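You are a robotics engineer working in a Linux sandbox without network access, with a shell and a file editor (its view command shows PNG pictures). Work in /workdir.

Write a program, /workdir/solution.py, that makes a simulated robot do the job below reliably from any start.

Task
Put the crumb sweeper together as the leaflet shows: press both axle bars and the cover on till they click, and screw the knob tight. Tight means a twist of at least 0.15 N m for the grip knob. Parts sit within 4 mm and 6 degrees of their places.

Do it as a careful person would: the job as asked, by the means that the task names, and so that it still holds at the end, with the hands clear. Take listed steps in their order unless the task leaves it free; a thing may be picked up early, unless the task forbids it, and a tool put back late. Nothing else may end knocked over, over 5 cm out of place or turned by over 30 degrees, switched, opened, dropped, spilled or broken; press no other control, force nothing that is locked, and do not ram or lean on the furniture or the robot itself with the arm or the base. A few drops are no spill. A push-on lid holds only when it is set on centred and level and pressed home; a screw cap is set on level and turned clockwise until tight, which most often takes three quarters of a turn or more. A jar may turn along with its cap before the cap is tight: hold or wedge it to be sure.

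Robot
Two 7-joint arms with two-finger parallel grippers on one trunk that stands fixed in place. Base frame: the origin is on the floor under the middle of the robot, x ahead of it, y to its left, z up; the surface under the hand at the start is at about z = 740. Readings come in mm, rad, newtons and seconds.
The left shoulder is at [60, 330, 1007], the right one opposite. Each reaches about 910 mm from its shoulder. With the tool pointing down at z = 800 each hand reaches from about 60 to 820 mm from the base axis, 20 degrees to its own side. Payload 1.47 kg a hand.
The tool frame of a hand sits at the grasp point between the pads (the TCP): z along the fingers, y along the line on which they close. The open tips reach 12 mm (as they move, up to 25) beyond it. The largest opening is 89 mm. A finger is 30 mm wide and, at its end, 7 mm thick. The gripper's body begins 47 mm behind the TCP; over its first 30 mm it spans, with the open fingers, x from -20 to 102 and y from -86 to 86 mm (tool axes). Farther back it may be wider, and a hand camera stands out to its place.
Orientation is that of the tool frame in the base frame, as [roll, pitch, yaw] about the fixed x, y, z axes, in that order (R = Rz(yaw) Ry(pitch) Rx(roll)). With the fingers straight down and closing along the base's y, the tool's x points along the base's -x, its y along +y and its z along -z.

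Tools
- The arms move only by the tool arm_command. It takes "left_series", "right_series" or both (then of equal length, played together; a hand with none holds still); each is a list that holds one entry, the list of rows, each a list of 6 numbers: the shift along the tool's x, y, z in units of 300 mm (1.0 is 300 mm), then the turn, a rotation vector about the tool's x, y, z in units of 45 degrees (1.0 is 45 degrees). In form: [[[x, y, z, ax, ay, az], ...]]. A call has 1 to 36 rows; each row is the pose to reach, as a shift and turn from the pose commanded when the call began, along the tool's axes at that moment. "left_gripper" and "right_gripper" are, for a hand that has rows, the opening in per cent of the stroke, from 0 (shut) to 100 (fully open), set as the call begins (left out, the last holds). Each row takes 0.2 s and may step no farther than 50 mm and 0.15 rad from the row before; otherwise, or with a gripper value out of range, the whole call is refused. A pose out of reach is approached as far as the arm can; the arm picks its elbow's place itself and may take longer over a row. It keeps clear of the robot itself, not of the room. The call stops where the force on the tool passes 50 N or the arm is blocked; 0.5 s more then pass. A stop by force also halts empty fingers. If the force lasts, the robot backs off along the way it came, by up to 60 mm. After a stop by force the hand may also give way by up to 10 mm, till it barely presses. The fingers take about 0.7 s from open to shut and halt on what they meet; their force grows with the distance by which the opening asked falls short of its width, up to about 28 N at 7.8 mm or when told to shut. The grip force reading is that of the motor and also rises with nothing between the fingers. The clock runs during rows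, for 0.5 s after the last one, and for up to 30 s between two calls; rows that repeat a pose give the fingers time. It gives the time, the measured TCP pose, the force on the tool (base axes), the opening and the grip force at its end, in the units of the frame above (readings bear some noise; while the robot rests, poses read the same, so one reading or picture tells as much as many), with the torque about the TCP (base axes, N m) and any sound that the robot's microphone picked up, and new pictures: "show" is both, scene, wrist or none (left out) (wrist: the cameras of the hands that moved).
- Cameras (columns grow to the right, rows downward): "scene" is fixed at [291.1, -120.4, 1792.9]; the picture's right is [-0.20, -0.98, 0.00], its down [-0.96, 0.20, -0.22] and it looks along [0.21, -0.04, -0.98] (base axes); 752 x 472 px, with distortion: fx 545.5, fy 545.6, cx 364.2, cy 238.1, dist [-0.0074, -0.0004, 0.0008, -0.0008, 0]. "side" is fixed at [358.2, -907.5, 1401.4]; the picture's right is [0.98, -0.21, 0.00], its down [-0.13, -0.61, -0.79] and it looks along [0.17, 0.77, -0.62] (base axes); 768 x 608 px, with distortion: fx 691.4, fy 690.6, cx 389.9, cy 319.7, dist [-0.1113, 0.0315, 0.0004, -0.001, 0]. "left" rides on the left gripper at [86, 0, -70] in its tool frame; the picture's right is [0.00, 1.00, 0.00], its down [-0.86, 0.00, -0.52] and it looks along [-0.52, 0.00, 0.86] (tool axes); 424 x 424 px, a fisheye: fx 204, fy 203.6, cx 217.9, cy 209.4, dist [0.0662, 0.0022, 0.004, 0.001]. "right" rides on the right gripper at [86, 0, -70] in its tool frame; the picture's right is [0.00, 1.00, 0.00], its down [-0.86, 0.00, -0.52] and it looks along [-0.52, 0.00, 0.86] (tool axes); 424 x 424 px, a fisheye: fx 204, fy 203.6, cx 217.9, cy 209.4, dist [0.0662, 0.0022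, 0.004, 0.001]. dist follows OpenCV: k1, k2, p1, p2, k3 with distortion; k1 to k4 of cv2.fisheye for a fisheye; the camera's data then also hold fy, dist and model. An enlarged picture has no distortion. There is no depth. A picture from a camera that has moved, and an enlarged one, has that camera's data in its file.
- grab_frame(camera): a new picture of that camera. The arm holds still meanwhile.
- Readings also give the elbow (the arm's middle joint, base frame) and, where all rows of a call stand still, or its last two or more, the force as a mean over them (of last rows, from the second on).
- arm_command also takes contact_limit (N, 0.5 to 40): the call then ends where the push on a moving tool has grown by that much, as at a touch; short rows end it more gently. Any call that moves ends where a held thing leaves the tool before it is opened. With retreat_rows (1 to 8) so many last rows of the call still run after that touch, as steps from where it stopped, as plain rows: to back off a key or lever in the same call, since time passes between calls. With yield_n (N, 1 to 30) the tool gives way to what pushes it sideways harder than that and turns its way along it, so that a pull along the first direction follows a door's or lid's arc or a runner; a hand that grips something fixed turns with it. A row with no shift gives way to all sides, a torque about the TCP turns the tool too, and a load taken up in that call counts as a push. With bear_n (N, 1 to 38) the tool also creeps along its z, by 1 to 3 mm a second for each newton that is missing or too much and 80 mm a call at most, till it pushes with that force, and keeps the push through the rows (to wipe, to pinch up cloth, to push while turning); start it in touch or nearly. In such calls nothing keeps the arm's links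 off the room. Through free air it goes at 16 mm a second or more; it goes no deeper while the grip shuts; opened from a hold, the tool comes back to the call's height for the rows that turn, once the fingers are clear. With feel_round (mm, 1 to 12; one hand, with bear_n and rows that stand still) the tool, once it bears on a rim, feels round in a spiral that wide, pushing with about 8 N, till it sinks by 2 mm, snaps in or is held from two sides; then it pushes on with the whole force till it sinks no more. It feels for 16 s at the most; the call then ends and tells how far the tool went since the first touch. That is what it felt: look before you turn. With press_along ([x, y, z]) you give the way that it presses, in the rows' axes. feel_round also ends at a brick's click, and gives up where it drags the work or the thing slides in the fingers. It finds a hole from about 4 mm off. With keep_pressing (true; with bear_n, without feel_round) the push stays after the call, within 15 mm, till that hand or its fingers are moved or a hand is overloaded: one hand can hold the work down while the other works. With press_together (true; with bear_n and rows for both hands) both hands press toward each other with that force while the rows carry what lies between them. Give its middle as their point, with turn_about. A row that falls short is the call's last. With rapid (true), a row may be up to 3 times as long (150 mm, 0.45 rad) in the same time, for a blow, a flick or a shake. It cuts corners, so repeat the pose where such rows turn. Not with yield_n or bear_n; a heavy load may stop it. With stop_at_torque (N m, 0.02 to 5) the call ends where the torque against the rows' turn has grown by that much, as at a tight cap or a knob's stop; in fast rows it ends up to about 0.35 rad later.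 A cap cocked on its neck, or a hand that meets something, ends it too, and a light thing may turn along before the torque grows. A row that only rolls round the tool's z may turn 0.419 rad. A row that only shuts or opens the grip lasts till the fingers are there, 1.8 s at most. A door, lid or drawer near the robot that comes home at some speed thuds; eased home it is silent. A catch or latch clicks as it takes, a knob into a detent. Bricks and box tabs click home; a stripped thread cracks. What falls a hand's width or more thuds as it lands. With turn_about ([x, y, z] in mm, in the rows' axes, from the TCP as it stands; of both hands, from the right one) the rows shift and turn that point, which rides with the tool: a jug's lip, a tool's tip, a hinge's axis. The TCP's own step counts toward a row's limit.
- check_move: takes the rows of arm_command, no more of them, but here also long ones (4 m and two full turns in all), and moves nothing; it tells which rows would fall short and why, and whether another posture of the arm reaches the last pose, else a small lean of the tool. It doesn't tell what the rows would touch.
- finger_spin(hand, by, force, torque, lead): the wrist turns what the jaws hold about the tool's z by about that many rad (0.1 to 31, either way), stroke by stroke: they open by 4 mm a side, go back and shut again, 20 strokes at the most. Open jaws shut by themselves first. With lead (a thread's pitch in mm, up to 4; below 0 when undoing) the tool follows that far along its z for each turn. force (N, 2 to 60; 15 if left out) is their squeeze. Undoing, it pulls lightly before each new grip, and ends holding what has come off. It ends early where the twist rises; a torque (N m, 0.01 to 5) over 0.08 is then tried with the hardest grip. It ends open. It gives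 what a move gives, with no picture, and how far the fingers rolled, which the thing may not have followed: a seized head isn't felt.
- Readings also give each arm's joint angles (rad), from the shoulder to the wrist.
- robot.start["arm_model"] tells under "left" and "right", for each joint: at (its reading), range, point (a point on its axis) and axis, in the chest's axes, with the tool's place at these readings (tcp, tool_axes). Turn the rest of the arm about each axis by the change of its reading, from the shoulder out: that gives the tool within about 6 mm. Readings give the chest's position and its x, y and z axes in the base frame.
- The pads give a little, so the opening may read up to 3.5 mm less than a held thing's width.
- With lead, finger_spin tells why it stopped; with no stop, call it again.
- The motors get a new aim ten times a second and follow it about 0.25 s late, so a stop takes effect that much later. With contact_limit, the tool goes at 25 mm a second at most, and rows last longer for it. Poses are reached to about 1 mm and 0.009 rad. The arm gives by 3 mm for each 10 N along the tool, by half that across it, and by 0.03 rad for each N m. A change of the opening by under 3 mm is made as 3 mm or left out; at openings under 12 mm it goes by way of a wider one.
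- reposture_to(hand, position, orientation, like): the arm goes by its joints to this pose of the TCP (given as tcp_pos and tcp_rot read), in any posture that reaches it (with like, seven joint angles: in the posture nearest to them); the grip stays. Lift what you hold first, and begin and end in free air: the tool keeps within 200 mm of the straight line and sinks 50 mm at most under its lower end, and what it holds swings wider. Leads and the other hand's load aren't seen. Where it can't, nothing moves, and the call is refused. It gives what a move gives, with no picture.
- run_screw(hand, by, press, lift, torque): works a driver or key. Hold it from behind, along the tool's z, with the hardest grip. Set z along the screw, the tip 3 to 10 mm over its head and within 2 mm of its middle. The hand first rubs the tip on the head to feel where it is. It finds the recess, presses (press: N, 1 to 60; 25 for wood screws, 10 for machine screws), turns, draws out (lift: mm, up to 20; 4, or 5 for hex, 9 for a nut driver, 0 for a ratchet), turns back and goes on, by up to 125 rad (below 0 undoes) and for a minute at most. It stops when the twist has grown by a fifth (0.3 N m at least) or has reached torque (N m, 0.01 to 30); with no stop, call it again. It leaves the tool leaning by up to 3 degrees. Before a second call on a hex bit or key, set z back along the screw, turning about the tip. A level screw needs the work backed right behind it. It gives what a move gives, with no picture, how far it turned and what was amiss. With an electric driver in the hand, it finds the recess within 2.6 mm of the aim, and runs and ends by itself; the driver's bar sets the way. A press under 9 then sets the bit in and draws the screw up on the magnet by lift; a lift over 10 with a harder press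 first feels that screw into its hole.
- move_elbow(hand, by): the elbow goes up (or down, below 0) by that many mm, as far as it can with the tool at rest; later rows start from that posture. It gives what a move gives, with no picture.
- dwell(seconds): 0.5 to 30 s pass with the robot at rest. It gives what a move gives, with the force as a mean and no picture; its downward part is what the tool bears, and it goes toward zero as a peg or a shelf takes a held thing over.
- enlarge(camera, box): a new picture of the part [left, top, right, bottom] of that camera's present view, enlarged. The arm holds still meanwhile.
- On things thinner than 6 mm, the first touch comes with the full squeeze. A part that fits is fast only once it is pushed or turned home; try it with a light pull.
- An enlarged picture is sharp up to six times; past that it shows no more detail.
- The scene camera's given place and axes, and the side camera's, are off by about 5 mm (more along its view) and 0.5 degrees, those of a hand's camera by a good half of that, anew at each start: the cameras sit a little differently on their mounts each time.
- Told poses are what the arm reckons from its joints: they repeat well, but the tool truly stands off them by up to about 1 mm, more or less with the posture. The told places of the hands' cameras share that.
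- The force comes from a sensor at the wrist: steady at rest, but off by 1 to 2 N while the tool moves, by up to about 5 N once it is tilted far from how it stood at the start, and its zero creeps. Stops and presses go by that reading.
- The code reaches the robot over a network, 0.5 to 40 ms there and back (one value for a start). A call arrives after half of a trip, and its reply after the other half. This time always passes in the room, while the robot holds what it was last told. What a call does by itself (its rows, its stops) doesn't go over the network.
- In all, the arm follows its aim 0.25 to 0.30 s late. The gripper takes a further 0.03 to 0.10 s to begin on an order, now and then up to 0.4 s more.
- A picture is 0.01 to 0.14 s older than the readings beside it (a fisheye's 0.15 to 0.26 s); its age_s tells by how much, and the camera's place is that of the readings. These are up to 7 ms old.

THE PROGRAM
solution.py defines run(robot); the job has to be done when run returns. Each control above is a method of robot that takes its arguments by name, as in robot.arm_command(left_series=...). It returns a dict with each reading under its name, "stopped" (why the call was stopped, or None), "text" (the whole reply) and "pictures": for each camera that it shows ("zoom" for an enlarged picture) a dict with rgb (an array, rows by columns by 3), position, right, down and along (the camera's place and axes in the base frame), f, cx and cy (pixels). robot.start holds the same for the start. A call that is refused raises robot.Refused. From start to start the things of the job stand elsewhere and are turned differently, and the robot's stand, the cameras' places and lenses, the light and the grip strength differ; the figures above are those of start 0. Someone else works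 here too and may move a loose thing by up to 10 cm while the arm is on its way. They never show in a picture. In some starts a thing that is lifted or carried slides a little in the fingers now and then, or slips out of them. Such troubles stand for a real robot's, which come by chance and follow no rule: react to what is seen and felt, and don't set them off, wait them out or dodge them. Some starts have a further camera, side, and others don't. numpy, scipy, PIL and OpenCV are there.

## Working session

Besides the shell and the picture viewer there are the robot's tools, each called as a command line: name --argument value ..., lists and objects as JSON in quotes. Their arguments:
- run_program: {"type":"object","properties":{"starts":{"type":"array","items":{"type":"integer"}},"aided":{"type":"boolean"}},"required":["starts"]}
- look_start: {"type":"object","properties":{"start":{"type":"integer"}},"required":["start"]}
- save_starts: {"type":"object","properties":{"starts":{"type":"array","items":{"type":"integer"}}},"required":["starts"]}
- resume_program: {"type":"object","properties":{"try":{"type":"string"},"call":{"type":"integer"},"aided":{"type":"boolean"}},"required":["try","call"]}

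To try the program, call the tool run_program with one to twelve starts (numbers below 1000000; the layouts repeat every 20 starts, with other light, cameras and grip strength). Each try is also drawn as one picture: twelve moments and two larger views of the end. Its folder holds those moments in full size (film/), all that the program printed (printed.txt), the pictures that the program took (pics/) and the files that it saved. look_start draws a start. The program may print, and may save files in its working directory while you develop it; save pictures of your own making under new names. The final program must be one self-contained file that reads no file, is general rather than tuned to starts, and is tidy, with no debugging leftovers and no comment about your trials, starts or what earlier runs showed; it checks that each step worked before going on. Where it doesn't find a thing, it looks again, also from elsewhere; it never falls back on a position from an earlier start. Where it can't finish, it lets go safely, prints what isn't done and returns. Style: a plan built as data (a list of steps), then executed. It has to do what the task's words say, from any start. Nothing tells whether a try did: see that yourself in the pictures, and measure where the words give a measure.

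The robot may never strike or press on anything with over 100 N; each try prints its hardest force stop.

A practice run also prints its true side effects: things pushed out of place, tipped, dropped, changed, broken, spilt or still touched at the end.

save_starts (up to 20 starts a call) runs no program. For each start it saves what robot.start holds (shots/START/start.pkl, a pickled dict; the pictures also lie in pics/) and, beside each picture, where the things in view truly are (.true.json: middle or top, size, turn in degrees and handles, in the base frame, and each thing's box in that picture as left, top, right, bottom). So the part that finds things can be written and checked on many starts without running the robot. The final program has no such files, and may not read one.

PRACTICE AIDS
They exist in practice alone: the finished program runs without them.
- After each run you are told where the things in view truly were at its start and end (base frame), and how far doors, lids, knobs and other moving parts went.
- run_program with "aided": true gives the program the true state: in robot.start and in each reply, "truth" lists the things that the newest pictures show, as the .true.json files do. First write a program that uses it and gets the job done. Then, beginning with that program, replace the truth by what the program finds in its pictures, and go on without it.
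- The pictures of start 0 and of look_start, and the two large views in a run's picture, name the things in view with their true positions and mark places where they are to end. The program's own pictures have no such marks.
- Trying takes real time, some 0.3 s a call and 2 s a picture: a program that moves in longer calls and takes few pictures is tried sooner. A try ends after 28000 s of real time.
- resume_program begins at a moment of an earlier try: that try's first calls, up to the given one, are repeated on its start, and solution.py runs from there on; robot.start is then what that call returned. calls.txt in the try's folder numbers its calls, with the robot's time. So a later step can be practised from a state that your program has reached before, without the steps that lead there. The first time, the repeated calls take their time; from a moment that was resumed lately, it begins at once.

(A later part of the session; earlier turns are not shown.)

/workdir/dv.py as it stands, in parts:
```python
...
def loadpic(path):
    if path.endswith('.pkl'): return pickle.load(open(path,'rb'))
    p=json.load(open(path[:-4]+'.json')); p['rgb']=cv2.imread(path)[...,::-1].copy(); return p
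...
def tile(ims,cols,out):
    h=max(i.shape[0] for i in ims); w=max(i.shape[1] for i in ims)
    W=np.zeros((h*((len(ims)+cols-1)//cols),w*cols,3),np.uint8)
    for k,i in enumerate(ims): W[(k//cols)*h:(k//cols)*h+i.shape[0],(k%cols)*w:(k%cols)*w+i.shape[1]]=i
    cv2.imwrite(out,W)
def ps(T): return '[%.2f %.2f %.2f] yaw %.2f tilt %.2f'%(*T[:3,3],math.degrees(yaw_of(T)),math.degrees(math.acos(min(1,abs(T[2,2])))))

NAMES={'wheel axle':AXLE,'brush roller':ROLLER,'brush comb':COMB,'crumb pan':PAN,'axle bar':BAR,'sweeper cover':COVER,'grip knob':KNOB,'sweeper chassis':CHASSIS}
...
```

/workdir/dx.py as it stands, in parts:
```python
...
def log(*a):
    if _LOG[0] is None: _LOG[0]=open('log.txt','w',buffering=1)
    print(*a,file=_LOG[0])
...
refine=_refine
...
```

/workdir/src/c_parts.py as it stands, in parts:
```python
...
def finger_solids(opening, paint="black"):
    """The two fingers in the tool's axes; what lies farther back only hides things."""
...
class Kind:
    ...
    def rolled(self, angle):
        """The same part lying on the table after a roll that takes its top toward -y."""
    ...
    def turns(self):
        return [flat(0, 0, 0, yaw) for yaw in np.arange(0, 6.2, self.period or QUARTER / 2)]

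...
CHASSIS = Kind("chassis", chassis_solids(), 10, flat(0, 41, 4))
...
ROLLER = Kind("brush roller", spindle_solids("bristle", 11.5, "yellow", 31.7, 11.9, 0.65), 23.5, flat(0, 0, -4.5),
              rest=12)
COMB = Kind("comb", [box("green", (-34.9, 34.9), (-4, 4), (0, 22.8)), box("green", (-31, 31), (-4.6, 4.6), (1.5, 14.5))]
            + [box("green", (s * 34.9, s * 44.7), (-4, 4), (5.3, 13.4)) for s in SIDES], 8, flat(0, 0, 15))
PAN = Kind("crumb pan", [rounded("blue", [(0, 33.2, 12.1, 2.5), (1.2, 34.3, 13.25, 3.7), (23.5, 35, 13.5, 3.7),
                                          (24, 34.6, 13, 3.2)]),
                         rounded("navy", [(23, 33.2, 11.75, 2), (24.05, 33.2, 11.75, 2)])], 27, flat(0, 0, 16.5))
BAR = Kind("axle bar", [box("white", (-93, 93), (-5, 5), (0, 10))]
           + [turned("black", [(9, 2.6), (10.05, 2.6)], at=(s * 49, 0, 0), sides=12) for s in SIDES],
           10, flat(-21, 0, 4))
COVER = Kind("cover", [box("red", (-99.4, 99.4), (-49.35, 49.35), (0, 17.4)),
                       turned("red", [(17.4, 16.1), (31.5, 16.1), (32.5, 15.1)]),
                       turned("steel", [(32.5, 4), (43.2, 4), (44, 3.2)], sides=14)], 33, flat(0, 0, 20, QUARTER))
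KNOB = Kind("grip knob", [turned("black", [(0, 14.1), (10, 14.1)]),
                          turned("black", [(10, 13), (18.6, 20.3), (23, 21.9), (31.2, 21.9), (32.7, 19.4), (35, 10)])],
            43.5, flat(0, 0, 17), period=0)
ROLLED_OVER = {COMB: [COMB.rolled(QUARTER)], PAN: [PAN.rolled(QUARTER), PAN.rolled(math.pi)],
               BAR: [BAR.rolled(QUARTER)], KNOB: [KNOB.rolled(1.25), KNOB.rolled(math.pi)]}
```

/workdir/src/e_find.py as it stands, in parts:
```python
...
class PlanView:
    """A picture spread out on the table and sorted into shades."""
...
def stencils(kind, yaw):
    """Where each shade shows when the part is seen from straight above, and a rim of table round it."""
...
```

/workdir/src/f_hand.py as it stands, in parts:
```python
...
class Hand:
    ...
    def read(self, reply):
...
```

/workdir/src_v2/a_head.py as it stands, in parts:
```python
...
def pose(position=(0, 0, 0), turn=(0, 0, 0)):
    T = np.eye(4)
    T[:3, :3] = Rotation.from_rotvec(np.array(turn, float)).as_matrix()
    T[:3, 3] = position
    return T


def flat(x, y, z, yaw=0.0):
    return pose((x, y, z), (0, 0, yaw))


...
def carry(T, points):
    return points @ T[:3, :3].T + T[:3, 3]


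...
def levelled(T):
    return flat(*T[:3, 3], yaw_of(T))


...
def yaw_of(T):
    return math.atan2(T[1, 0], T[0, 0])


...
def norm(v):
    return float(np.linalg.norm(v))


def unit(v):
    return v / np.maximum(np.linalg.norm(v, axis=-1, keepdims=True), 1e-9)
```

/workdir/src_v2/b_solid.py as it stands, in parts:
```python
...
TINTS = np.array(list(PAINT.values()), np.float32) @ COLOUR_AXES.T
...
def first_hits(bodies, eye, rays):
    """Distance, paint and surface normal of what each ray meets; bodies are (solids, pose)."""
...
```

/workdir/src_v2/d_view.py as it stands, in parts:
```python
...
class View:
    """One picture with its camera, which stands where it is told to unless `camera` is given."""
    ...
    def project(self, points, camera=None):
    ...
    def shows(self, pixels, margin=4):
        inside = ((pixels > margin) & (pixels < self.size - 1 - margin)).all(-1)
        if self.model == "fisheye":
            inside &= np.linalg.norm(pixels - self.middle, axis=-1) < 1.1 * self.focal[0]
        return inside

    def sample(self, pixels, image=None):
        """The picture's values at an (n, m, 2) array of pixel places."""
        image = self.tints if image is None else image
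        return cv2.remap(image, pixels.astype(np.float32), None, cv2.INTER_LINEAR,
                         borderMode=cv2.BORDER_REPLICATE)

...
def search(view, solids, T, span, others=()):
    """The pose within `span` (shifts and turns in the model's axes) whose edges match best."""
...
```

View /workdir/v/a.png

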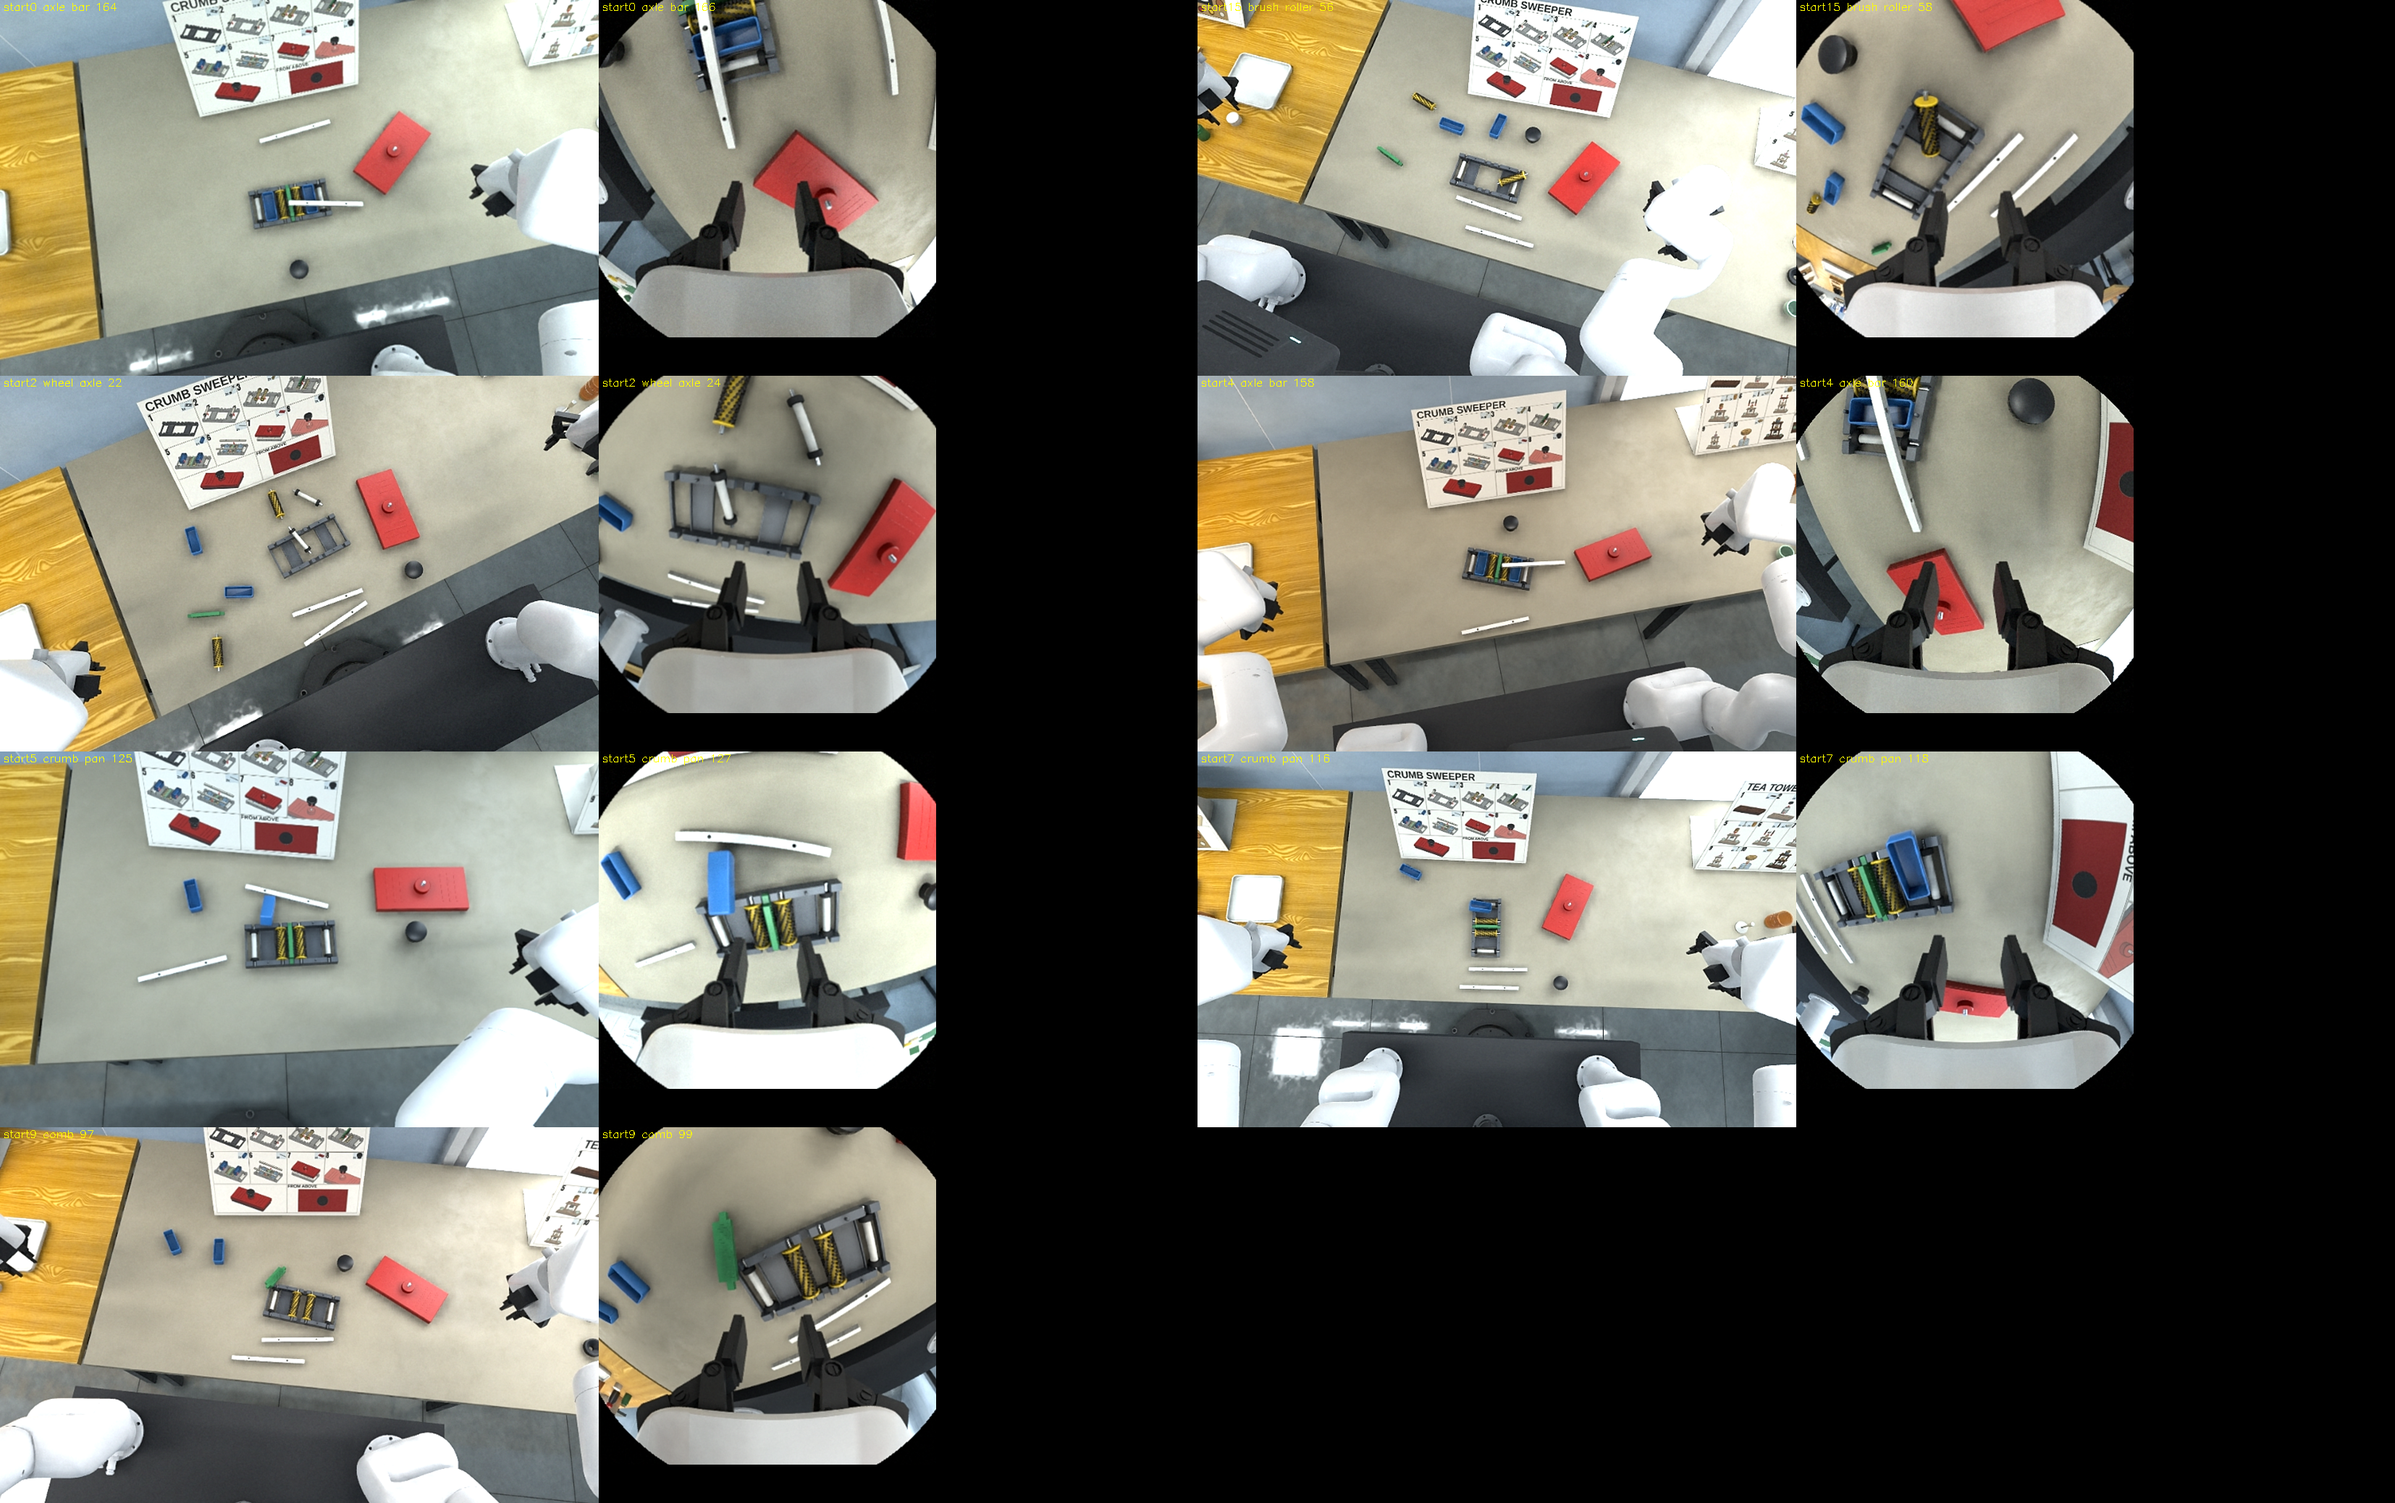

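```bash
cd /workdir; cat > m28.py <<'EOF'
import os; os.environ['OMP_NUM_THREADS']='1'; os.environ['OPENBLAS_NUM_THREADS']='1'
exec(open('dv.py').read())
cv2.setNumThreads(1)
from multiprocessing import Pool
KN={k.name:k for k in NAMES.values()}
ROLLED_OVER[KNOB]=[KNOB.rolled(1.65),KNOB.rolled(math.pi)]
def bodies(p,T):
    out=[(KN[n].solids,U) for n,U in p['loose'] if np.linalg.norm((U-T)[:2,3])<250]
    if p['chassis'] is not None: out+=[(CHASSIS.solids,p['chassis'])]+[(KN[n].solids,p['chassis']@U) for n,U in p['fitted']]
    return out
def load(f):
    s=pickle.load(open(f,'rb')); d=f.rsplit('/',1)[0]
    cs=[n for n in range(s['calls'][0]+1,s['calls'][1]+1) if glob.glob(f'{d}/c{n:03d}.pkl')]
    P=[loadpic(f'{d}/c{n:03d}.pkl') for n in cs]
    s['views']=[View(p,p['tcp']@p['mount'],[(finger_solids(p['open'],'unknown'),p['tcp'])]) for p in P]
    s['others']=bodies(P[-1],s['rough']); s['t']=min(s['truth'],key=lambda t:norm(np.array(t['centre'])-s['rough'][:3,3]))
    s['name']=d[9:]+' '+s['kind']; return s
def attitudes(kind,views,rough,others):
    out=[]
    if not kind.period: rough=levelled(rough)
    for variant in [kind]+ROLLED_OVER.get(kind,[]):
        for turn in (kind.turns() if 0<variant.roll<3 else kind.turns()[:1]):
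            T=rough@turn@pose(-variant.middle)
            T=search(views[0],variant.solids,T,(max(8,.6*kind.high[0]*(kind is BAR)+16*(kind is COVER)),8+10*(kind is COVER),0,0,0,0.2),others)
            fits=[]
            for view in views*3:
                fits.append(refine(view,variant.solids,T,np.array([3,3,3,.15,.15,.15]),others)); T=fits[-1].pose
            out.append((variant,T,fits[-2:]))
    return out
def work(f):
    s=load(f); kind=KN[s['kind']]; t0=time.time()
    R=attitudes(kind,s['views'],s['rough'],s['others'])
    score=lambda r:sum(f.count*(2*f.support-1) for f in r[2])
    R.sort(key=lambda r:-score(r))
    txt='%s truth %s tilt %d  (%.1fs)\n'%(s['name'],s['t']['centre'],s['t']['tilt'],time.time()-t0)
    for r in R[:4]: txt+='     roll %.1f %s score %.0f sup %s\n'%(r[0].roll,ps(r[1]@pose(r[0].middle)),score(r),['%.2f/%d'%(f.support,f.count) for f in r[2]])
    return txt
if __name__=='__main__':
    F=sorted(glob.glob('runs/018_*/s*.pkl'),key=lambda f:pickle.load(open(f,'rb'))['kind'])
    with Pool(2) as P:
        for t in P.map(work,F): print(t,end='')
EOF
python3 m28.py
```

```text
start7 axle bar truth [541.0, -85.0, 745.0] tilt 90  (1.1s)
     roll 1.6 [541.11 -85.36 744.40] yaw 178.46 tilt 3.18 score 371 sup ['0.95/235', '0.99/162']
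     roll 1.6 [540.87 -85.18 744.79] yaw -1.42 tilt 2.07 score 363 sup ['0.95/231', '0.99/156']
     roll 0.0 [540.83 -85.12 744.89] yaw 178.61 tilt 2.04 score 330 sup ['0.89/243', '0.92/165']
start2 axle bar truth [483.0, 143.0, 745.0] tilt 90  (0.8s)
     roll 1.6 [482.01 142.11 744.02] yaw -177.70 tilt 17.27 score 464 sup ['1.00/231', '1.00/233']
     roll 0.0 [482.26 141.98 743.70] yaw -177.82 tilt 17.11 score 420 sup ['0.95/239', '0.95/231']
     roll 1.6 [480.20 145.92 751.45] yaw 2.10 tilt 2.05 score 285 sup ['0.96/158', '0.96/153']
start15 axle bar truth [372.0, 68.0, 745.0] tilt 90  (1.0s)
     roll 1.6 [372.76 67.68 744.45] yaw -130.69 tilt 5.76 score 307 sup ['1.00/150', '1.00/157']
     roll 1.6 [372.47 67.71 744.90] yaw 49.44 tilt 4.27 score 304 sup ['0.99/155', '1.00/151']
     roll 0.0 [372.42 67.60 744.92] yaw -130.53 tilt 4.87 score 230 sup ['0.69/237', '0.92/165']
start4 axle bar truth [498.0, -125.0, 765.0] tilt 86  (1.2s)
     roll 1.6 [498.03 -125.05 764.29] yaw 87.55 tilt 17.43 score 450 sup ['0.98/217', '1.00/241']
     roll 1.6 [497.95 -124.37 764.61] yaw -92.57 tilt 17.18 score 447 sup ['0.98/214', '1.00/243']
     roll 0.0 [497.96 -124.12 764.78] yaw -92.61 tilt 17.10 score 407 sup ['0.92/227', '0.94/250']
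start0 axle bar truth [472.0, -250.0, 767.0] tilt 14  (1.0s)
     roll 1.6 [470.85 -250.21 767.63] yaw 80.38 tilt 14.08 score 359 sup ['1.00/158', '0.94/227']
     roll 1.6 [470.80 -250.03 767.79] yaw -99.66 tilt 13.99 score 347 sup ['1.00/151', '0.95/220']
     roll 0.0 [471.42 -251.27 765.68] yaw -99.66 tilt 13.93 score 276 sup ['0.78/214', '1.00/156']
start5 axle bar truth [389.0, -9.0, 745.0] tilt 90  (1.1s)
     roll 1.6 [389.19 -10.27 743.18] yaw -133.71 tilt 14.69 score 415 sup ['0.92/224', '0.99/233']
     roll 1.6 [389.28 -10.31 743.04] yaw 46.29 tilt 14.63 score 409 sup ['0.92/216', '1.00/227']
     roll 0.0 [389.24 -10.25 743.18] yaw -133.72 tilt 14.61 score 380 sup ['0.87/231', '0.95/233']
start13 axle bar truth [454.0, 166.0, 745.0] tilt 0  (1.1s)
     roll 0.0 [452.20 168.90 752.53] yaw -172.06 tilt 5.31 score 236 sup ['0.81/171', '0.88/169']
     roll 1.6 [449.99 162.77 759.03] yaw 6.97 tilt 1.78 score -58 sup ['0.84/165', '0.15/241']
     roll 1.6 [449.03 162.05 761.95] yaw -168.46 tilt 9.90 score -133 sup ['0.62/248', '0.10/237']
start9 axle bar truth [513.0, 53.0, 745.0] tilt 90  (0.9s)
     roll 1.6 [511.96 53.92 742.98] yaw -44.17 tilt 1.96 score 262 sup ['0.75/228', '1.00/150']
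     roll 1.6 [512.06 54.20 743.27] yaw 135.91 tilt 0.85 score 254 sup ['1.00/153', '0.73/223']
     roll 0.0 [511.98 53.97 743.05] yaw 135.83 tilt 1.98 score 240 sup ['0.72/240', '0.92/158']
start15 brush roller truth [493.0, -171.0, 764.0] tilt 54  (0.3s)
     roll 0.0 [492.92 -171.63 761.94] yaw 118.53 tilt 14.64 score 109 sup ['0.53/156', '0.84/145']
start2 comb truth [559.0, 121.0, 744.0] tilt 90  (0.5s)
     roll 1.6 [558.80 122.08 742.87] yaw 169.97 tilt 2.37 score 228 sup ['0.97/97', '1.00/137']
     roll 1.6 [558.84 122.10 742.87] yaw -9.83 tilt 2.33 score 127 sup ['0.75/96', '0.79/137']
     roll 0.0 [558.64 119.35 743.65] yaw 168.84 tilt 13.07 score -32 sup ['0.49/146', '0.35/92']
start15 comb truth [358.0, 79.0, 744.0] tilt 90  (0.8s)
     roll 1.6 [359.23 79.71 743.69] yaw 46.56 tilt 1.02 score 212 sup ['0.93/122', '0.97/112']
     roll 1.6 [359.34 79.62 743.28] yaw -133.63 tilt 1.56 score 130 sup ['0.81/113', '0.77/111']
     roll 0.0 [357.57 81.73 746.07] yaw -133.92 tilt 3.69 score -46 sup ['0.41/150', '0.42/112']
start13 comb truth [481.0, 127.0, 751.0] tilt 0  (0.6s)
     roll 0.0 [481.12 127.63 751.74] yaw -173.61 tilt 2.08 score 208 sup ['0.93/106', '0.95/128']
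     roll 1.6 [480.76 130.02 746.42] yaw -174.31 tilt 14.95 score 18 sup ['0.51/132', '0.59/94']
     roll 1.6 [481.54 122.29 750.79] yaw 6.19 tilt 26.54 score 12 sup ['0.56/178', '0.46/94']
start9 comb truth [505.0, -6.0, 758.0] tilt 96  (0.6s)
     roll 1.6 [504.47 -6.13 757.46] yaw 151.61 tilt 23.57 score 200 sup ['0.92/133', '0.96/95']
     roll 1.6 [504.15 -6.26 756.66] yaw -28.30 tilt 25.18 score 102 sup ['0.70/135', '0.76/91']
     roll 0.0 [505.60 -8.74 760.94] yaw 149.60 tilt 23.80 score -48 sup ['0.40/130', '0.41/118']
start7 cover truth [420.0, 1.0, 778.0] tilt 9  (0.4s)
     roll 0.0 [420.60 0.99 777.47] yaw 152.50 tilt 9.05 score 329 sup ['0.80/233', '0.93/222']
start2 cover truth [498.0, 89.0, 784.0] tilt 3  (0.4s)
     roll 0.0 [497.59 89.65 783.35] yaw 116.32 tilt 3.07 score 439 sup ['0.92/297', '0.76/372']
start15 cover truth [481.0, -132.0, 784.0] tilt 1  (0.3s)
     roll 0.0 [479.51 -132.32 782.84] yaw 78.46 tilt 1.48 score 494 sup ['0.95/299', '0.81/361']
start4 cover truth [455.0, -48.0, 777.0] tilt 18  (0.4s)
     roll 0.0 [454.69 -49.36 775.64] yaw -96.48 tilt 18.09 score 576 sup ['0.93/383', '0.91/293']
start0 cover truth [491.0, -216.0, 790.0] tilt 9  (0.4s)
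     roll 0.0 [491.61 -216.98 788.83] yaw -102.98 tilt 9.04 score 564 sup ['0.89/307', '0.91/397']
start5 cover truth [568.0, -198.0, 786.0] tilt 13  (0.4s)
     roll 0.0 [566.96 -198.02 783.76] yaw -118.31 tilt 12.76 score 584 sup ['0.95/374', '0.92/288']
start13 cover truth [590.0, -82.0, 775.0] tilt 7  (0.4s)
     roll 0.0 [590.58 -81.66 773.29] yaw 114.88 tilt 7.29 score 479 sup ['0.84/224', '0.92/383']
start9 cover truth [455.0, -64.0, 780.0] tilt 4  (0.4s)
     roll 0.0 [455.35 -64.31 778.52] yaw 46.65 tilt 3.76 score 399 sup ['0.91/204', '0.92/275']
start7 crumb pan truth [574.0, 47.0, 771.0] tilt 22  (1.0s)
     roll 3.1 [577.63 50.16 772.83] yaw -84.90 tilt 14.45 score 74 sup ['0.68/140', '0.57/178']
     roll 1.6 [576.51 51.48 775.32] yaw 93.49 tilt 11.88 score 64 sup ['0.63/205', '0.53/159']
     roll 1.6 [575.96 52.63 777.09] yaw -85.42 tilt 16.72 score 22 sup ['0.64/142', '0.45/174']
     roll 0.0 [575.66 48.39 776.88] yaw -82.05 tilt 24.55 score 19 sup ['0.61/84', '0.50/113']
start2 crumb pan truth [461.0, 192.0, 752.0] tilt 0  (0.8s)
     roll 0.0 [458.70 190.95 745.26] yaw -178.46 tilt 5.43 score 248 sup ['0.98/125', '0.98/131']
     roll 3.1 [459.22 191.57 748.64] yaw -178.06 tilt 5.26 score 236 sup ['0.84/128', '0.98/154']
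     roll 1.6 [459.91 193.26 750.26] yaw -177.17 tilt 5.14 score 224 sup ['0.79/152', '0.89/176']
     roll 1.6 [458.55 191.86 747.93] yaw 3.68 tilt 2.05 score 174 sup ['0.70/224', '0.79/148']
start15 crumb pan truth [424.0, 37.0, 752.0] tilt 0  (0.8s)
     roll 0.0 [424.31 35.96 747.96] yaw -151.43 tilt 3.92 score 252 sup ['0.94/140', '0.96/140']
     roll 3.1 [424.32 36.24 750.21] yaw -151.64 tilt 6.88 score 219 sup ['0.92/130', '0.90/137']
     roll 1.6 [424.01 36.37 749.58] yaw 28.01 tilt 5.12 score 178 sup ['0.79/174', '0.76/150']
     roll 1.6 [424.54 36.42 750.43] yaw -151.24 tilt 5.48 score 160 sup ['0.77/146', '0.70/210']
start5 crumb pan truth [615.0, -104.0, 767.0] tilt 90  (1.2s)
     roll 1.6 [613.78 -103.23 767.43] yaw 171.15 tilt 26.43 score 340 sup ['1.00/149', '0.98/197']
     roll 1.6 [613.43 -103.38 766.04] yaw -7.47 tilt 23.58 score 309 sup ['0.97/175', '0.96/160']
     roll 0.0 [612.91 -103.47 765.37] yaw 171.87 tilt 26.28 score 218 sup ['1.00/109', '0.99/111']
     roll 3.1 [612.45 -103.64 763.78] yaw 173.66 tilt 22.87 score 119 sup ['0.78/111', '0.69/146']
start13 crumb pan truth [478.0, 154.0, 752.0] tilt 0  (0.8s)
     roll 3.1 [478.37 154.75 753.05] yaw -171.54 tilt 4.61 score 235 sup ['0.95/140', '0.90/137']
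     roll 0.0 [478.13 153.24 748.42] yaw -171.87 tilt 4.67 score 231 sup ['0.96/126', '0.95/129']
     roll 1.6 [478.27 156.04 751.85] yaw -170.10 tilt 4.31 score 228 sup ['0.78/157', '0.91/173']
     roll 1.6 [477.23 153.76 750.65] yaw 10.81 tilt 10.20 score 213 sup ['0.87/176', '0.77/153']
start9 crumb pan truth [430.0, 90.0, 752.0] tilt 0  (0.9s)
     roll 0.0 [428.51 90.05 748.23] yaw 134.99 tilt 5.43 score 258 sup ['1.00/129', '0.99/131']
     roll 3.1 [428.51 90.10 750.23] yaw 134.80 tilt 4.83 score 252 sup ['0.92/124', '0.97/156']
     roll 1.6 [430.63 90.65 753.28] yaw 135.85 tilt 4.54 score 245 sup ['0.78/158', '0.93/183']
     roll 1.6 [429.67 90.97 752.55] yaw -43.92 tilt 2.14 score 160 sup ['0.68/194', '0.81/150']
start7 grip knob truth [458.0, -124.0, 757.0] tilt 0  (1.5s)
     roll 0.0 [458.18 -123.87 756.64] yaw -133.39 tilt 1.32 score 122 sup ['0.97/63', '1.00/63']
     roll 3.1 [460.17 -126.18 772.33] yaw -142.60 tilt 20.33 score 113 sup ['0.94/63', '0.97/62']
     roll 1.6 [463.45 -126.13 771.67] yaw -106.63 tilt 51.16 score 80 sup ['0.61/83', '0.98/63']
     roll 1.6 [456.22 -120.67 760.23] yaw 41.70 tilt 53.66 score 77 sup ['0.63/76', '0.89/73']
start2 grip knob truth [455.0, 307.0, 757.0] tilt 180  (1.2s)
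     roll 3.1 [453.99 308.68 758.61] yaw -85.32 tilt 1.42 score 132 sup ['1.00/65', '1.00/67']
     roll 0.0 [452.31 308.11 741.50] yaw -92.46 tilt 12.01 score 79 sup ['0.83/60', '0.82/61']
     roll 1.6 [450.58 309.07 748.31] yaw 119.60 tilt 64.11 score 79 sup ['0.77/70', '0.81/67']
     roll 1.6 [454.49 307.51 745.51] yaw -76.70 tilt 8.05 score 26 sup ['0.56/75', '0.60/85']
start15 grip knob truth [402.0, 64.0, 757.0] tilt 0  (1.3s)
     roll 0.0 [401.16 63.78 755.36] yaw 31.87 tilt 1.69 score 90 sup ['0.84/62', '0.89/62']
     roll 1.6 [403.84 68.39 760.84] yaw -17.12 tilt 55.04 score 18 sup ['0.74/73', '0.40/83']
     roll 3.1 [399.13 64.78 765.84] yaw 38.80 tilt 14.88 score 6 sup ['0.35/72', '0.74/58']
     roll 1.6 [403.47 61.74 760.61] yaw -142.42 tilt 28.72 score -7 sup ['0.60/72', '0.37/79']
start4 grip knob truth [455.0, 126.0, 757.0] tilt 0  (1.5s)
     roll 0.0 [454.46 125.34 757.74] yaw -156.55 tilt 0.40 score 119 sup ['0.97/69', '0.91/66']
     roll 3.1 [456.42 127.67 771.61] yaw -151.08 tilt 26.81 score 110 sup ['0.93/68', '0.89/66']
     roll 1.6 [458.94 126.45 772.33] yaw -73.69 tilt 58.10 score 98 sup ['0.94/64', '0.78/76']
     roll 1.6 [451.85 121.81 760.95] yaw 122.02 tilt 56.73 score 71 sup ['0.72/72', '0.76/75']
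start0 grip knob truth [424.0, 37.0, 757.0] tilt 0  (1.5s)
     roll 0.0 [424.31 36.48 756.93] yaw -76.21 tilt 1.59 score 119 sup ['1.00/64', '0.95/61']
     roll 3.1 [425.76 38.90 771.42] yaw -74.82 tilt 24.41 score 113 sup ['1.00/63', '0.92/60']
     roll 1.6 [421.54 32.81 759.16] yaw 142.92 tilt 54.49 score 102 sup ['0.87/69', '0.87/69']
     roll 1.6 [421.65 32.30 759.14] yaw 152.99 tilt 51.89 score 62 sup ['0.55/75', '0.90/69']
start5 grip knob truth [413.0, -90.0, 757.0] tilt 180  (1.4s)
     roll 3.1 [414.28 -90.14 761.47] yaw 167.34 tilt 1.32 score 129 sup ['1.00/63', '1.00/66']
     roll 0.0 [411.51 -89.43 744.73] yaw 171.85 tilt 20.06 score 86 sup ['0.86/59', '0.84/63']
     roll 1.6 [412.57 -92.99 746.84] yaw -116.94 tilt 9.54 score 12 sup ['0.50/80', '0.58/74']
     roll 1.6 [413.95 -79.19 752.45] yaw 1.88 tilt 4.08 score 9 sup ['0.56/81', '0.50/70']
start13 grip knob truth [430.0, -149.0, 757.0] tilt 0  (1.4s)
     roll 0.0 [428.47 -146.45 757.73] yaw 129.36 tilt 5.02 score 136 sup ['1.00/67', '1.00/69']
     roll 3.1 [429.17 -148.45 775.88] yaw 126.66 tilt 7.05 score 106 sup ['1.00/68', '0.75/76']
     roll 1.6 [427.36 -141.22 761.24] yaw 17.29 tilt 56.09 score 74 sup ['0.94/71', '0.56/91']
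     roll 1.6 [428.46 -143.82 755.27] yaw -120.60 tilt 9.97 score 1 sup ['0.56/82', '0.45/85']
start9 grip knob truth [487.0, 103.0, 763.0] tilt 96  (1.4s)
     roll 1.6 [485.68 103.33 763.48] yaw 114.83 tilt 6.29 score 134 sup ['0.89/98', '0.83/88']
     roll 1.6 [487.40 106.43 758.61] yaw -15.15 tilt 5.68 score -0 sup ['0.58/79', '0.43/89']
     roll 3.1 [484.97 103.55 761.97] yaw 86.55 tilt 24.81 score -18 sup ['0.31/71', '0.56/79']
     roll 1.6 [490.47 103.66 757.86] yaw -105.14 tilt 12.69 score -19 sup ['0.43/91', '0.46/82']
start2 wheel axle truth [516.0, 29.0, 758.0] tilt 119  (0.2s)
     roll 0.0 [515.90 27.72 756.85] yaw -163.39 tilt 16.29 score 184 sup ['0.85/121', '0.94/113']
```

```bash
cd /workdir; cat > m29.py <<'EOF'
exec(open('m28.py').read().split("def attitudes")[0])
def likeness(view,kind,T,others):
    steps=[np.arange(a,b,1.5) for a,b in zip(kind.low,kind.high)]
    points=carry(T,np.stack(np.meshgrid(*steps),-1).reshape(-1,3))
    points=points[::1+len(points)//4000]
    rays,pixels=unit(points-view.eye),view.project(points)
    reach,paint,normal=first_hits([(kind.solids,T)],view.eye,rays)
    shown=view.shows(pixels)&(reach<first_hits([*others,*view.hides],view.eye,rays)[0])
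    if shown.sum()<20: return 0
    expected=TINTS[paint,0]*(0.6+0.4*np.clip(normal[:,2],0,1))
    return np.corrcoef(expected[shown],view.sample(pixels[None])[0,shown,0])[0,1]
def attitudes(kind,views,rough,others,level):
    out=[]
    if not kind.period: rough=levelled(rough)
    for variant in [kind]+ROLLED_OVER.get(kind,[]):
        for turn in (kind.turns() if 0<variant.roll<3 else kind.turns()[:1]):
            T=rough@turn@pose(-variant.middle)
            if level: T=flat(*T[:2,3],740+variant.rest,yaw_of(T))
            T=search(views[0],variant.solids,T,(max(8,.6*kind.high[0]*(kind is BAR)+16*(kind is COVER)),8+10*(kind is COVER),0,0,0,0.2),others)
            fits=[]
            for view in views*3:
                fits.append(refine(view,variant.solids,T,np.array([3,3,.3,.001,.001,.15] if level else [3,3,3,.15,.15,.15]),others)); T=fits[-1].pose
            out.append((variant,T,fits[-2:],[likeness(v,variant,f.pose,others) for v,f in zip(views,fits[-2:])]))
    return out
def work(f):
    s=load(f); kind=KN[s['kind']]; t0=time.time()
    if kind not in (PAN,BAR,KNOB,COMB): return ''
    R=attitudes(kind,s['views'],s['rough'],s['others'],s['mode']=='tip')
    score=lambda r:sum(f.count*(2*f.support-1) for f in r[2])
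    R.sort(key=lambda r:-score(r))
    txt='%s %s truth %s tilt %d\n'%(s['name'],s['mode'],s['t']['centre'],s['t']['tilt'])
    for r in R[:3]: txt+='     roll %.1f %s score %.0f sup %s like %s\n'%(r[0].roll,ps(r[1]@pose(r[0].middle))[:24],score(r),np.array([f.support for f in r[2]]),np.array(r[3]))
    return txt
if __name__=='__main__':
    F=sorted(glob.glob('runs/018_*/s*.pkl'),key=lambda f:pickle.load(open(f,'rb'))['kind'])
    with Pool(2) as P:
        for t in P.map(work,F): print(t,end='')
EOF
python3 m29.py
```

```text
start7 axle bar tip truth [541.0, -85.0, 745.0] tilt 90
     roll 1.6 [540.83 -84.93 744.86] y score 325 sup [0.92 0.77] like [0.84 0.86]
     roll 1.6 [540.82 -84.98 744.86] y score 324 sup [0.91 0.77] like [0.89 0.81]
     roll 0.0 [540.83 -84.95 744.90] y score 292 sup [0.87 0.73] like [0.6  0.68]
start2 axle bar tip truth [483.0, 143.0, 745.0] tilt 90
     roll 1.6 [482.03 143.95 745.05] y score 150 sup [0.67 0.66] like [0.82 0.86]
     roll 1.6 [482.01 144.01 745.09] y score 150 sup [0.67 0.66] like [0.75 0.89]
     roll 0.0 [482.04 143.96 745.06] y score 116 sup [0.63 0.62] like [0.49 0.7 ]
start15 axle bar tip truth [372.0, 68.0, 745.0] tilt 90
     roll 1.6 [372.38 68.11 744.74] ya score 204 sup [0.73 0.71] like [0.86 0.85]
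     roll 1.6 [372.41 68.09 744.77] ya score 202 sup [0.74 0.71] like [0.9  0.81]
     roll 0.0 [372.36 68.09 744.83] ya score 170 sup [0.69 0.67] like [0.61 0.67]
start4 axle bar on truth [498.0, -125.0, 765.0] tilt 86
     roll 1.6 [498.03 -125.05 764.29]  score 450 sup [0.98 1.  ] like [0.93  nan]
     roll 1.6 [497.95 -124.37 764.61]  score 447 sup [0.98 1.  ] like [0.94 0.59]
     roll 0.0 [497.96 -124.12 764.78]  score 407 sup [0.92 0.94] like [0.69 0.57]
start0 axle bar on truth [472.0, -250.0, 767.0] tilt 14
     roll 1.6 [470.85 -250.21 767.63]  score 359 sup [1.   0.94] like [0.73 0.78]
     roll 1.6 [470.80 -250.03 767.79]  score 347 sup [1.   0.95] like [0.59 0.83]
     roll 0.0 [471.42 -251.27 765.68]  score 276 sup [0.78 1.  ] like [0.86 0.89]
start5 axle bar tip truth [389.0, -9.0, 745.0] tilt 90
     roll 1.6 [387.34 -9.77 744.80] ya score 261 sup [0.82 0.76] like [0.86 0.84]
     roll 1.6 [387.38 -9.79 744.81] ya score 257 sup [0.82 0.75] like [0.89 0.75]
     roll 0.0 [387.35 -9.80 744.84] ya score 232 sup [0.77 0.72] like [0.61 0.67]
start13 axle bar tip truth [454.0, 166.0, 745.0] tilt 0
     roll 0.0 [453.55 167.00 744.80] y score 272 sup [0.71 0.85] like [0.49 0.64]
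     roll 1.6 [453.44 166.98 744.88] y score 255 sup [0.72 0.83] like [0.53 0.42]
     roll 1.6 [453.43 167.03 744.87] y score 254 sup [0.72 0.83] like [0.43 0.57]
start9 axle bar tip truth [513.0, 53.0, 745.0] tilt 90
     roll 1.6 [512.26 54.68 744.68] ya score 202 sup [0.74 0.7 ] like [0.86 0.9 ]
     roll 1.6 [512.29 54.70 744.65] ya score 196 sup [0.72 0.7 ] like [0.79 0.92]
     roll 0.0 [512.26 54.72 744.71] ya score 177 sup [0.69 0.68] like [0.53 0.74]
start2 comb tip truth [559.0, 121.0, 744.0] tilt 90
     roll 1.6 [558.97 122.51 744.19] y score 199 sup [0.91 1.  ] like [0.33 0.64]
     roll 1.6 [558.99 122.59 744.25] y score 98 sup [0.71 0.73] like [0.26 0.4 ]
     roll 0.0 [559.04 121.12 751.42] y score -62 sup [0.28 0.48] like [0.24 0.05]
start15 comb tip truth [358.0, 79.0, 744.0] tilt 90
     roll 1.6 [359.16 79.93 744.32] ya score 219 sup [0.96 0.97] like [0.72 0.58]
     roll 1.6 [359.17 79.95 744.33] ya score 128 sup [0.78 0.78] like [0.49 0.32]
     roll 0.0 [356.30 83.16 751.29] ya score -1 sup [0.45 0.56] like [0.19 0.23]
start13 comb tip truth [481.0, 127.0, 751.0] tilt 0
     roll 0.0 [481.12 127.38 751.09] y score 221 sup [0.95 0.95] like [0.79 0.78]
     roll 1.6 [481.09 124.32 744.78] y score -31 sup [0.49 0.37] like [-0.03  0.12]
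     roll 1.6 [480.53 129.74 744.71] y score -43 sup [0.32 0.49] like [ 0.26 -0.16]
start9 comb on truth [505.0, -6.0, 758.0] tilt 96
     roll 1.6 [504.47 -6.13 757.46] ya score 200 sup [0.92 0.96] like [0.4  0.53]
     roll 1.6 [504.15 -6.26 756.66] ya score 102 sup [0.7  0.76] like [ 0.23 -0.  ]
     roll 0.0 [505.60 -8.74 760.94] ya score -48 sup [0.4  0.41] like [0.19 0.35]
start7 crumb pan on truth [574.0, 47.0, 771.0] tilt 22
     roll 3.1 [577.63 50.16 772.83] ya score 74 sup [0.68 0.57] like [-0.54 -0.51]
     roll 1.6 [576.51 51.48 775.32] ya score 64 sup [0.63 0.53] like [-0.54 -0.51]
     roll 1.6 [575.96 52.63 777.09] ya score 22 sup [0.64 0.45] like [-0.7  -0.47]
start2 crumb pan tip truth [461.0, 192.0, 752.0] tilt 0
     roll 0.0 [459.83 192.83 749.97] y score 186 sup [0.92 0.81] like [0.58 0.24]
     roll 1.6 [459.91 193.30 752.70] y score 139 sup [0.73 0.66] like [-0.79 -0.2 ]
     roll 3.1 [459.56 192.74 750.68] y score 128 sup [0.72 0.68] like [-0.68 -0.13]
start15 crumb pan tip truth [424.0, 37.0, 752.0] tilt 0
     roll 0.0 [424.47 36.90 750.38] ya score 199 sup [0.87 0.92] like [0.3  0.56]
     roll 3.1 [423.90 36.40 751.20] ya score 184 sup [0.83 0.75] like [-0.2  -0.66]
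     roll 1.6 [424.51 37.68 753.11] ya score 135 sup [0.69 0.68] like [-0.27 -0.67]
start5 crumb pan on truth [615.0, -104.0, 767.0] tilt 90
     roll 1.6 [613.78 -103.23 767.43]  score 340 sup [1.   0.98] like [0.74 0.87]
     roll 1.6 [613.43 -103.38 766.04]  score 309 sup [0.97 0.96] like [0.75 0.87]
     roll 0.0 [612.91 -103.47 765.37]  score 218 sup [1.   0.99] like [-0.43 -0.45]
start13 crumb pan tip truth [478.0, 154.0, 752.0] tilt 0
     roll 0.0 [478.65 154.05 750.97] y score 207 sup [0.89 0.89] like [0.61 0.48]
     roll 3.1 [477.92 153.60 751.49] y score 149 sup [0.75 0.72] like [-0.65 -0.66]
     roll 1.6 [477.85 154.32 753.55] y score 74 sup [0.59 0.62] like [-0.75 -0.68]
start9 crumb pan tip truth [430.0, 90.0, 752.0] tilt 0
     roll 0.0 [429.85 90.41 750.38] ya score 197 sup [0.94 0.82] like [0.68 0.25]
     roll 1.6 [429.90 90.45 752.70] ya score 170 sup [0.8  0.68] like [-0.86 -0.16]
     roll 3.1 [428.98 90.66 750.93] ya score 163 sup [0.73 0.78] like [-0.79 -0.07]
start7 grip knob tip truth [458.0, -124.0, 757.0] tilt 0
     roll 0.0 [458.58 -124.05 757.38]  score 114 sup [0.92 1.  ] like [-0.21  0.17]
     roll 1.6 [462.81 -124.92 762.25]  score -19 sup [0.38 0.49] like [-0.39  0.14]
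     roll 1.6 [464.79 -119.95 762.13]  score -20 sup [0.36 0.49] like [-0.36 -0.08]
start2 grip knob tip truth [455.0, 307.0, 757.0] tilt 180
     roll 3.1 [453.79 308.27 757.64] y score 131 sup [0.99 0.99] like [0.34 0.33]
     roll 0.0 [458.93 311.78 757.38] y score -7 sup [0.59 0.35] like [-0.05 -0.05]
     roll 1.6 [456.91 311.70 762.27] y score -30 sup [0.36 0.43] like [0.23 0.12]
start15 grip knob tip truth [402.0, 64.0, 757.0] tilt 0
     roll 0.0 [401.84 64.35 757.27] ya score 85 sup [0.83 0.84] like [0.27 0.33]
     roll 1.6 [401.89 64.18 762.15] ya score -30 sup [0.45 0.39] like [0.26 0.28]
     roll 1.6 [401.03 65.19 762.14] ya score -33 sup [0.36 0.41] like [0.43 0.44]
start4 grip knob tip truth [455.0, 126.0, 757.0] tilt 0
     roll 0.0 [454.50 125.20 757.51] y score 118 sup [0.96 0.92] like [ 0.34 -0.04]
     roll 1.6 [459.11 124.80 762.23] y score -21 sup [0.52 0.34] like [ 0.3  -0.09]
     roll 1.6 [454.97 126.85 761.97] y score -23 sup [0.46 0.41] like [0.49 0.05]
start0 grip knob tip truth [424.0, 37.0, 757.0] tilt 0
     roll 0.0 [423.99 36.70 757.27] ya score 119 sup [1.   0.95] like [ 0.15 -0.01]
     roll 1.6 [424.76 36.32 762.03] ya score -25 sup [0.47 0.39] like [ 0.32 -0.06]
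     roll 1.6 [423.72 35.56 762.22] ya score -34 sup [0.4 0.4] like [0.39 0.26]
start5 grip knob tip truth [413.0, -90.0, 757.0] tilt 180
     roll 3.1 [412.67 -90.61 757.70] y score 127 sup [0.99 0.98] like [-0.04  0.39]
     roll 0.0 [418.70 -91.14 757.37] y score 1 sup [0.59 0.42] like [-0.26  0.1 ]
     roll 1.6 [416.80 -93.27 761.98] y score -14 sup [0.45 0.47] like [-0.23  0.2 ]
start13 grip knob tip truth [430.0, -149.0, 757.0] tilt 0
     roll 0.0 [428.81 -147.06 757.45]  score 118 sup [0.92 0.98] like [0.08 0.03]
     roll 1.6 [426.69 -144.77 762.04]  score -37 sup [0.28 0.45] like [ 0.26 -0.05]
     roll 1.6 [429.11 -145.23 761.95]  score -40 sup [0.46 0.27] like [0.19 0.2 ]
start9 grip knob tip truth [487.0, 103.0, 763.0] tilt 96
     roll 1.6 [484.94 102.96 762.15] y score 114 sup [0.89 0.83] like [-0.12  0.61]
     roll 1.6 [488.49 106.39 762.00] y score -27 sup [0.45 0.39] like [-0.29  0.27]
     roll 1.6 [484.46 99.52 762.39] ya score -32 sup [0.36 0.42] like [-0.12  0.43]
numpy/lib/_function_base_impl.py:3065: RuntimeWarning: invalid value encountered in divide
  c /= stddev[:, None]
numpy/lib/_function_base_impl.py:3066: RuntimeWarning: invalid value encountered in divide
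  c /= stddev[None, :]
```

```bash
cd /workdir; grep -n -B3 -A3 "DROPPED 0" runs/018_start13/log.txt | cut -c1-150; grep -n "pic scene" runs/018_start13/log.txt | head -3; cat > m30.py <<'EOF'
exec(open('m28.py').read().split("def attitudes")[0])
import re
L=open('runs/018_start13/log.txt').read(); n=int(re.search(r'DROPPED 0.*?#(\d+) pic scene',L,re.S).group(1))
p=loadpic(f'runs/018_start13/c{n:03d}.pkl'); v=View(p); plan=PlanView(v)
c=v.project(p['chassis'][:3,3]).astype(int)
a=cv2.resize(v.rgb[c[1]-70:c[1]+70,c[0]-90:c[0]+90,::-1],None,fx=4,fy=4,interpolation=cv2.INTER_CUBIC)
m=(plan.maps['yellow'].T[::-1,::-1]*255).astype(np.uint8)
tile([a,np.dstack([m.T]*3)],2,'v/a.png'); print(p['fitted'] and [f[0] for f in p['fitted']], stencils(ROLLER,0.0)['yellow'].sum())
print(cv2.connectedComponentsWithStats(plan.maps['yellow'].astype(np.uint8))[2][:,4])
EOF
python3 m30.py
```

```text
122-#79 128s travel<convey<drop_and_look l [579.70 -62.80 815.40] yaw 24.01 tilt 0.18 F [-0.1  0.1  0. ] T [-0.03 -0.01  0.01] o 23.4 q7 1.23
123-#80 130s grip<drop_and_look<run l [579.70 -62.80 815.40] yaw 23.89 tilt 0.18 F [0.1 0.1 0.1] T [-0.02  0.01  0.  ] o 48.3 q7 1.23
124-#81 131s rise<drop_and_look<run l [580.40 -63.20 855.50] yaw 23.89 tilt 0.18 F [0.2 0.  0.1] T [-0.01  0.03  0.  ] o 48.3 q7 1.22
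125:DROPPED 0 brush roller on
126-#82 135s travel<overviews<drop_and_look l [379.30 520.10 1000.70] yaw 60.10 tilt 0.15 F [ 0.2 -0.2  0.3] T [0.03 0.03 0.  ] o 48.3 q7 0.56
127-#83 pic scene overviews<drop_and_look<run
128-PATCHES ['[715.93 -123.77 750.00] yaw 74.51 tilt 0.00']
3:#3 pic scene overviews<survey<_survey
78:#50 pic scene overviews<survey<_survey
127:#83 pic scene overviews<drop_and_look<run
['wheel axle', 'wheel axle', 'brush roller'] 385.0
[233073    381    374   9172]
```

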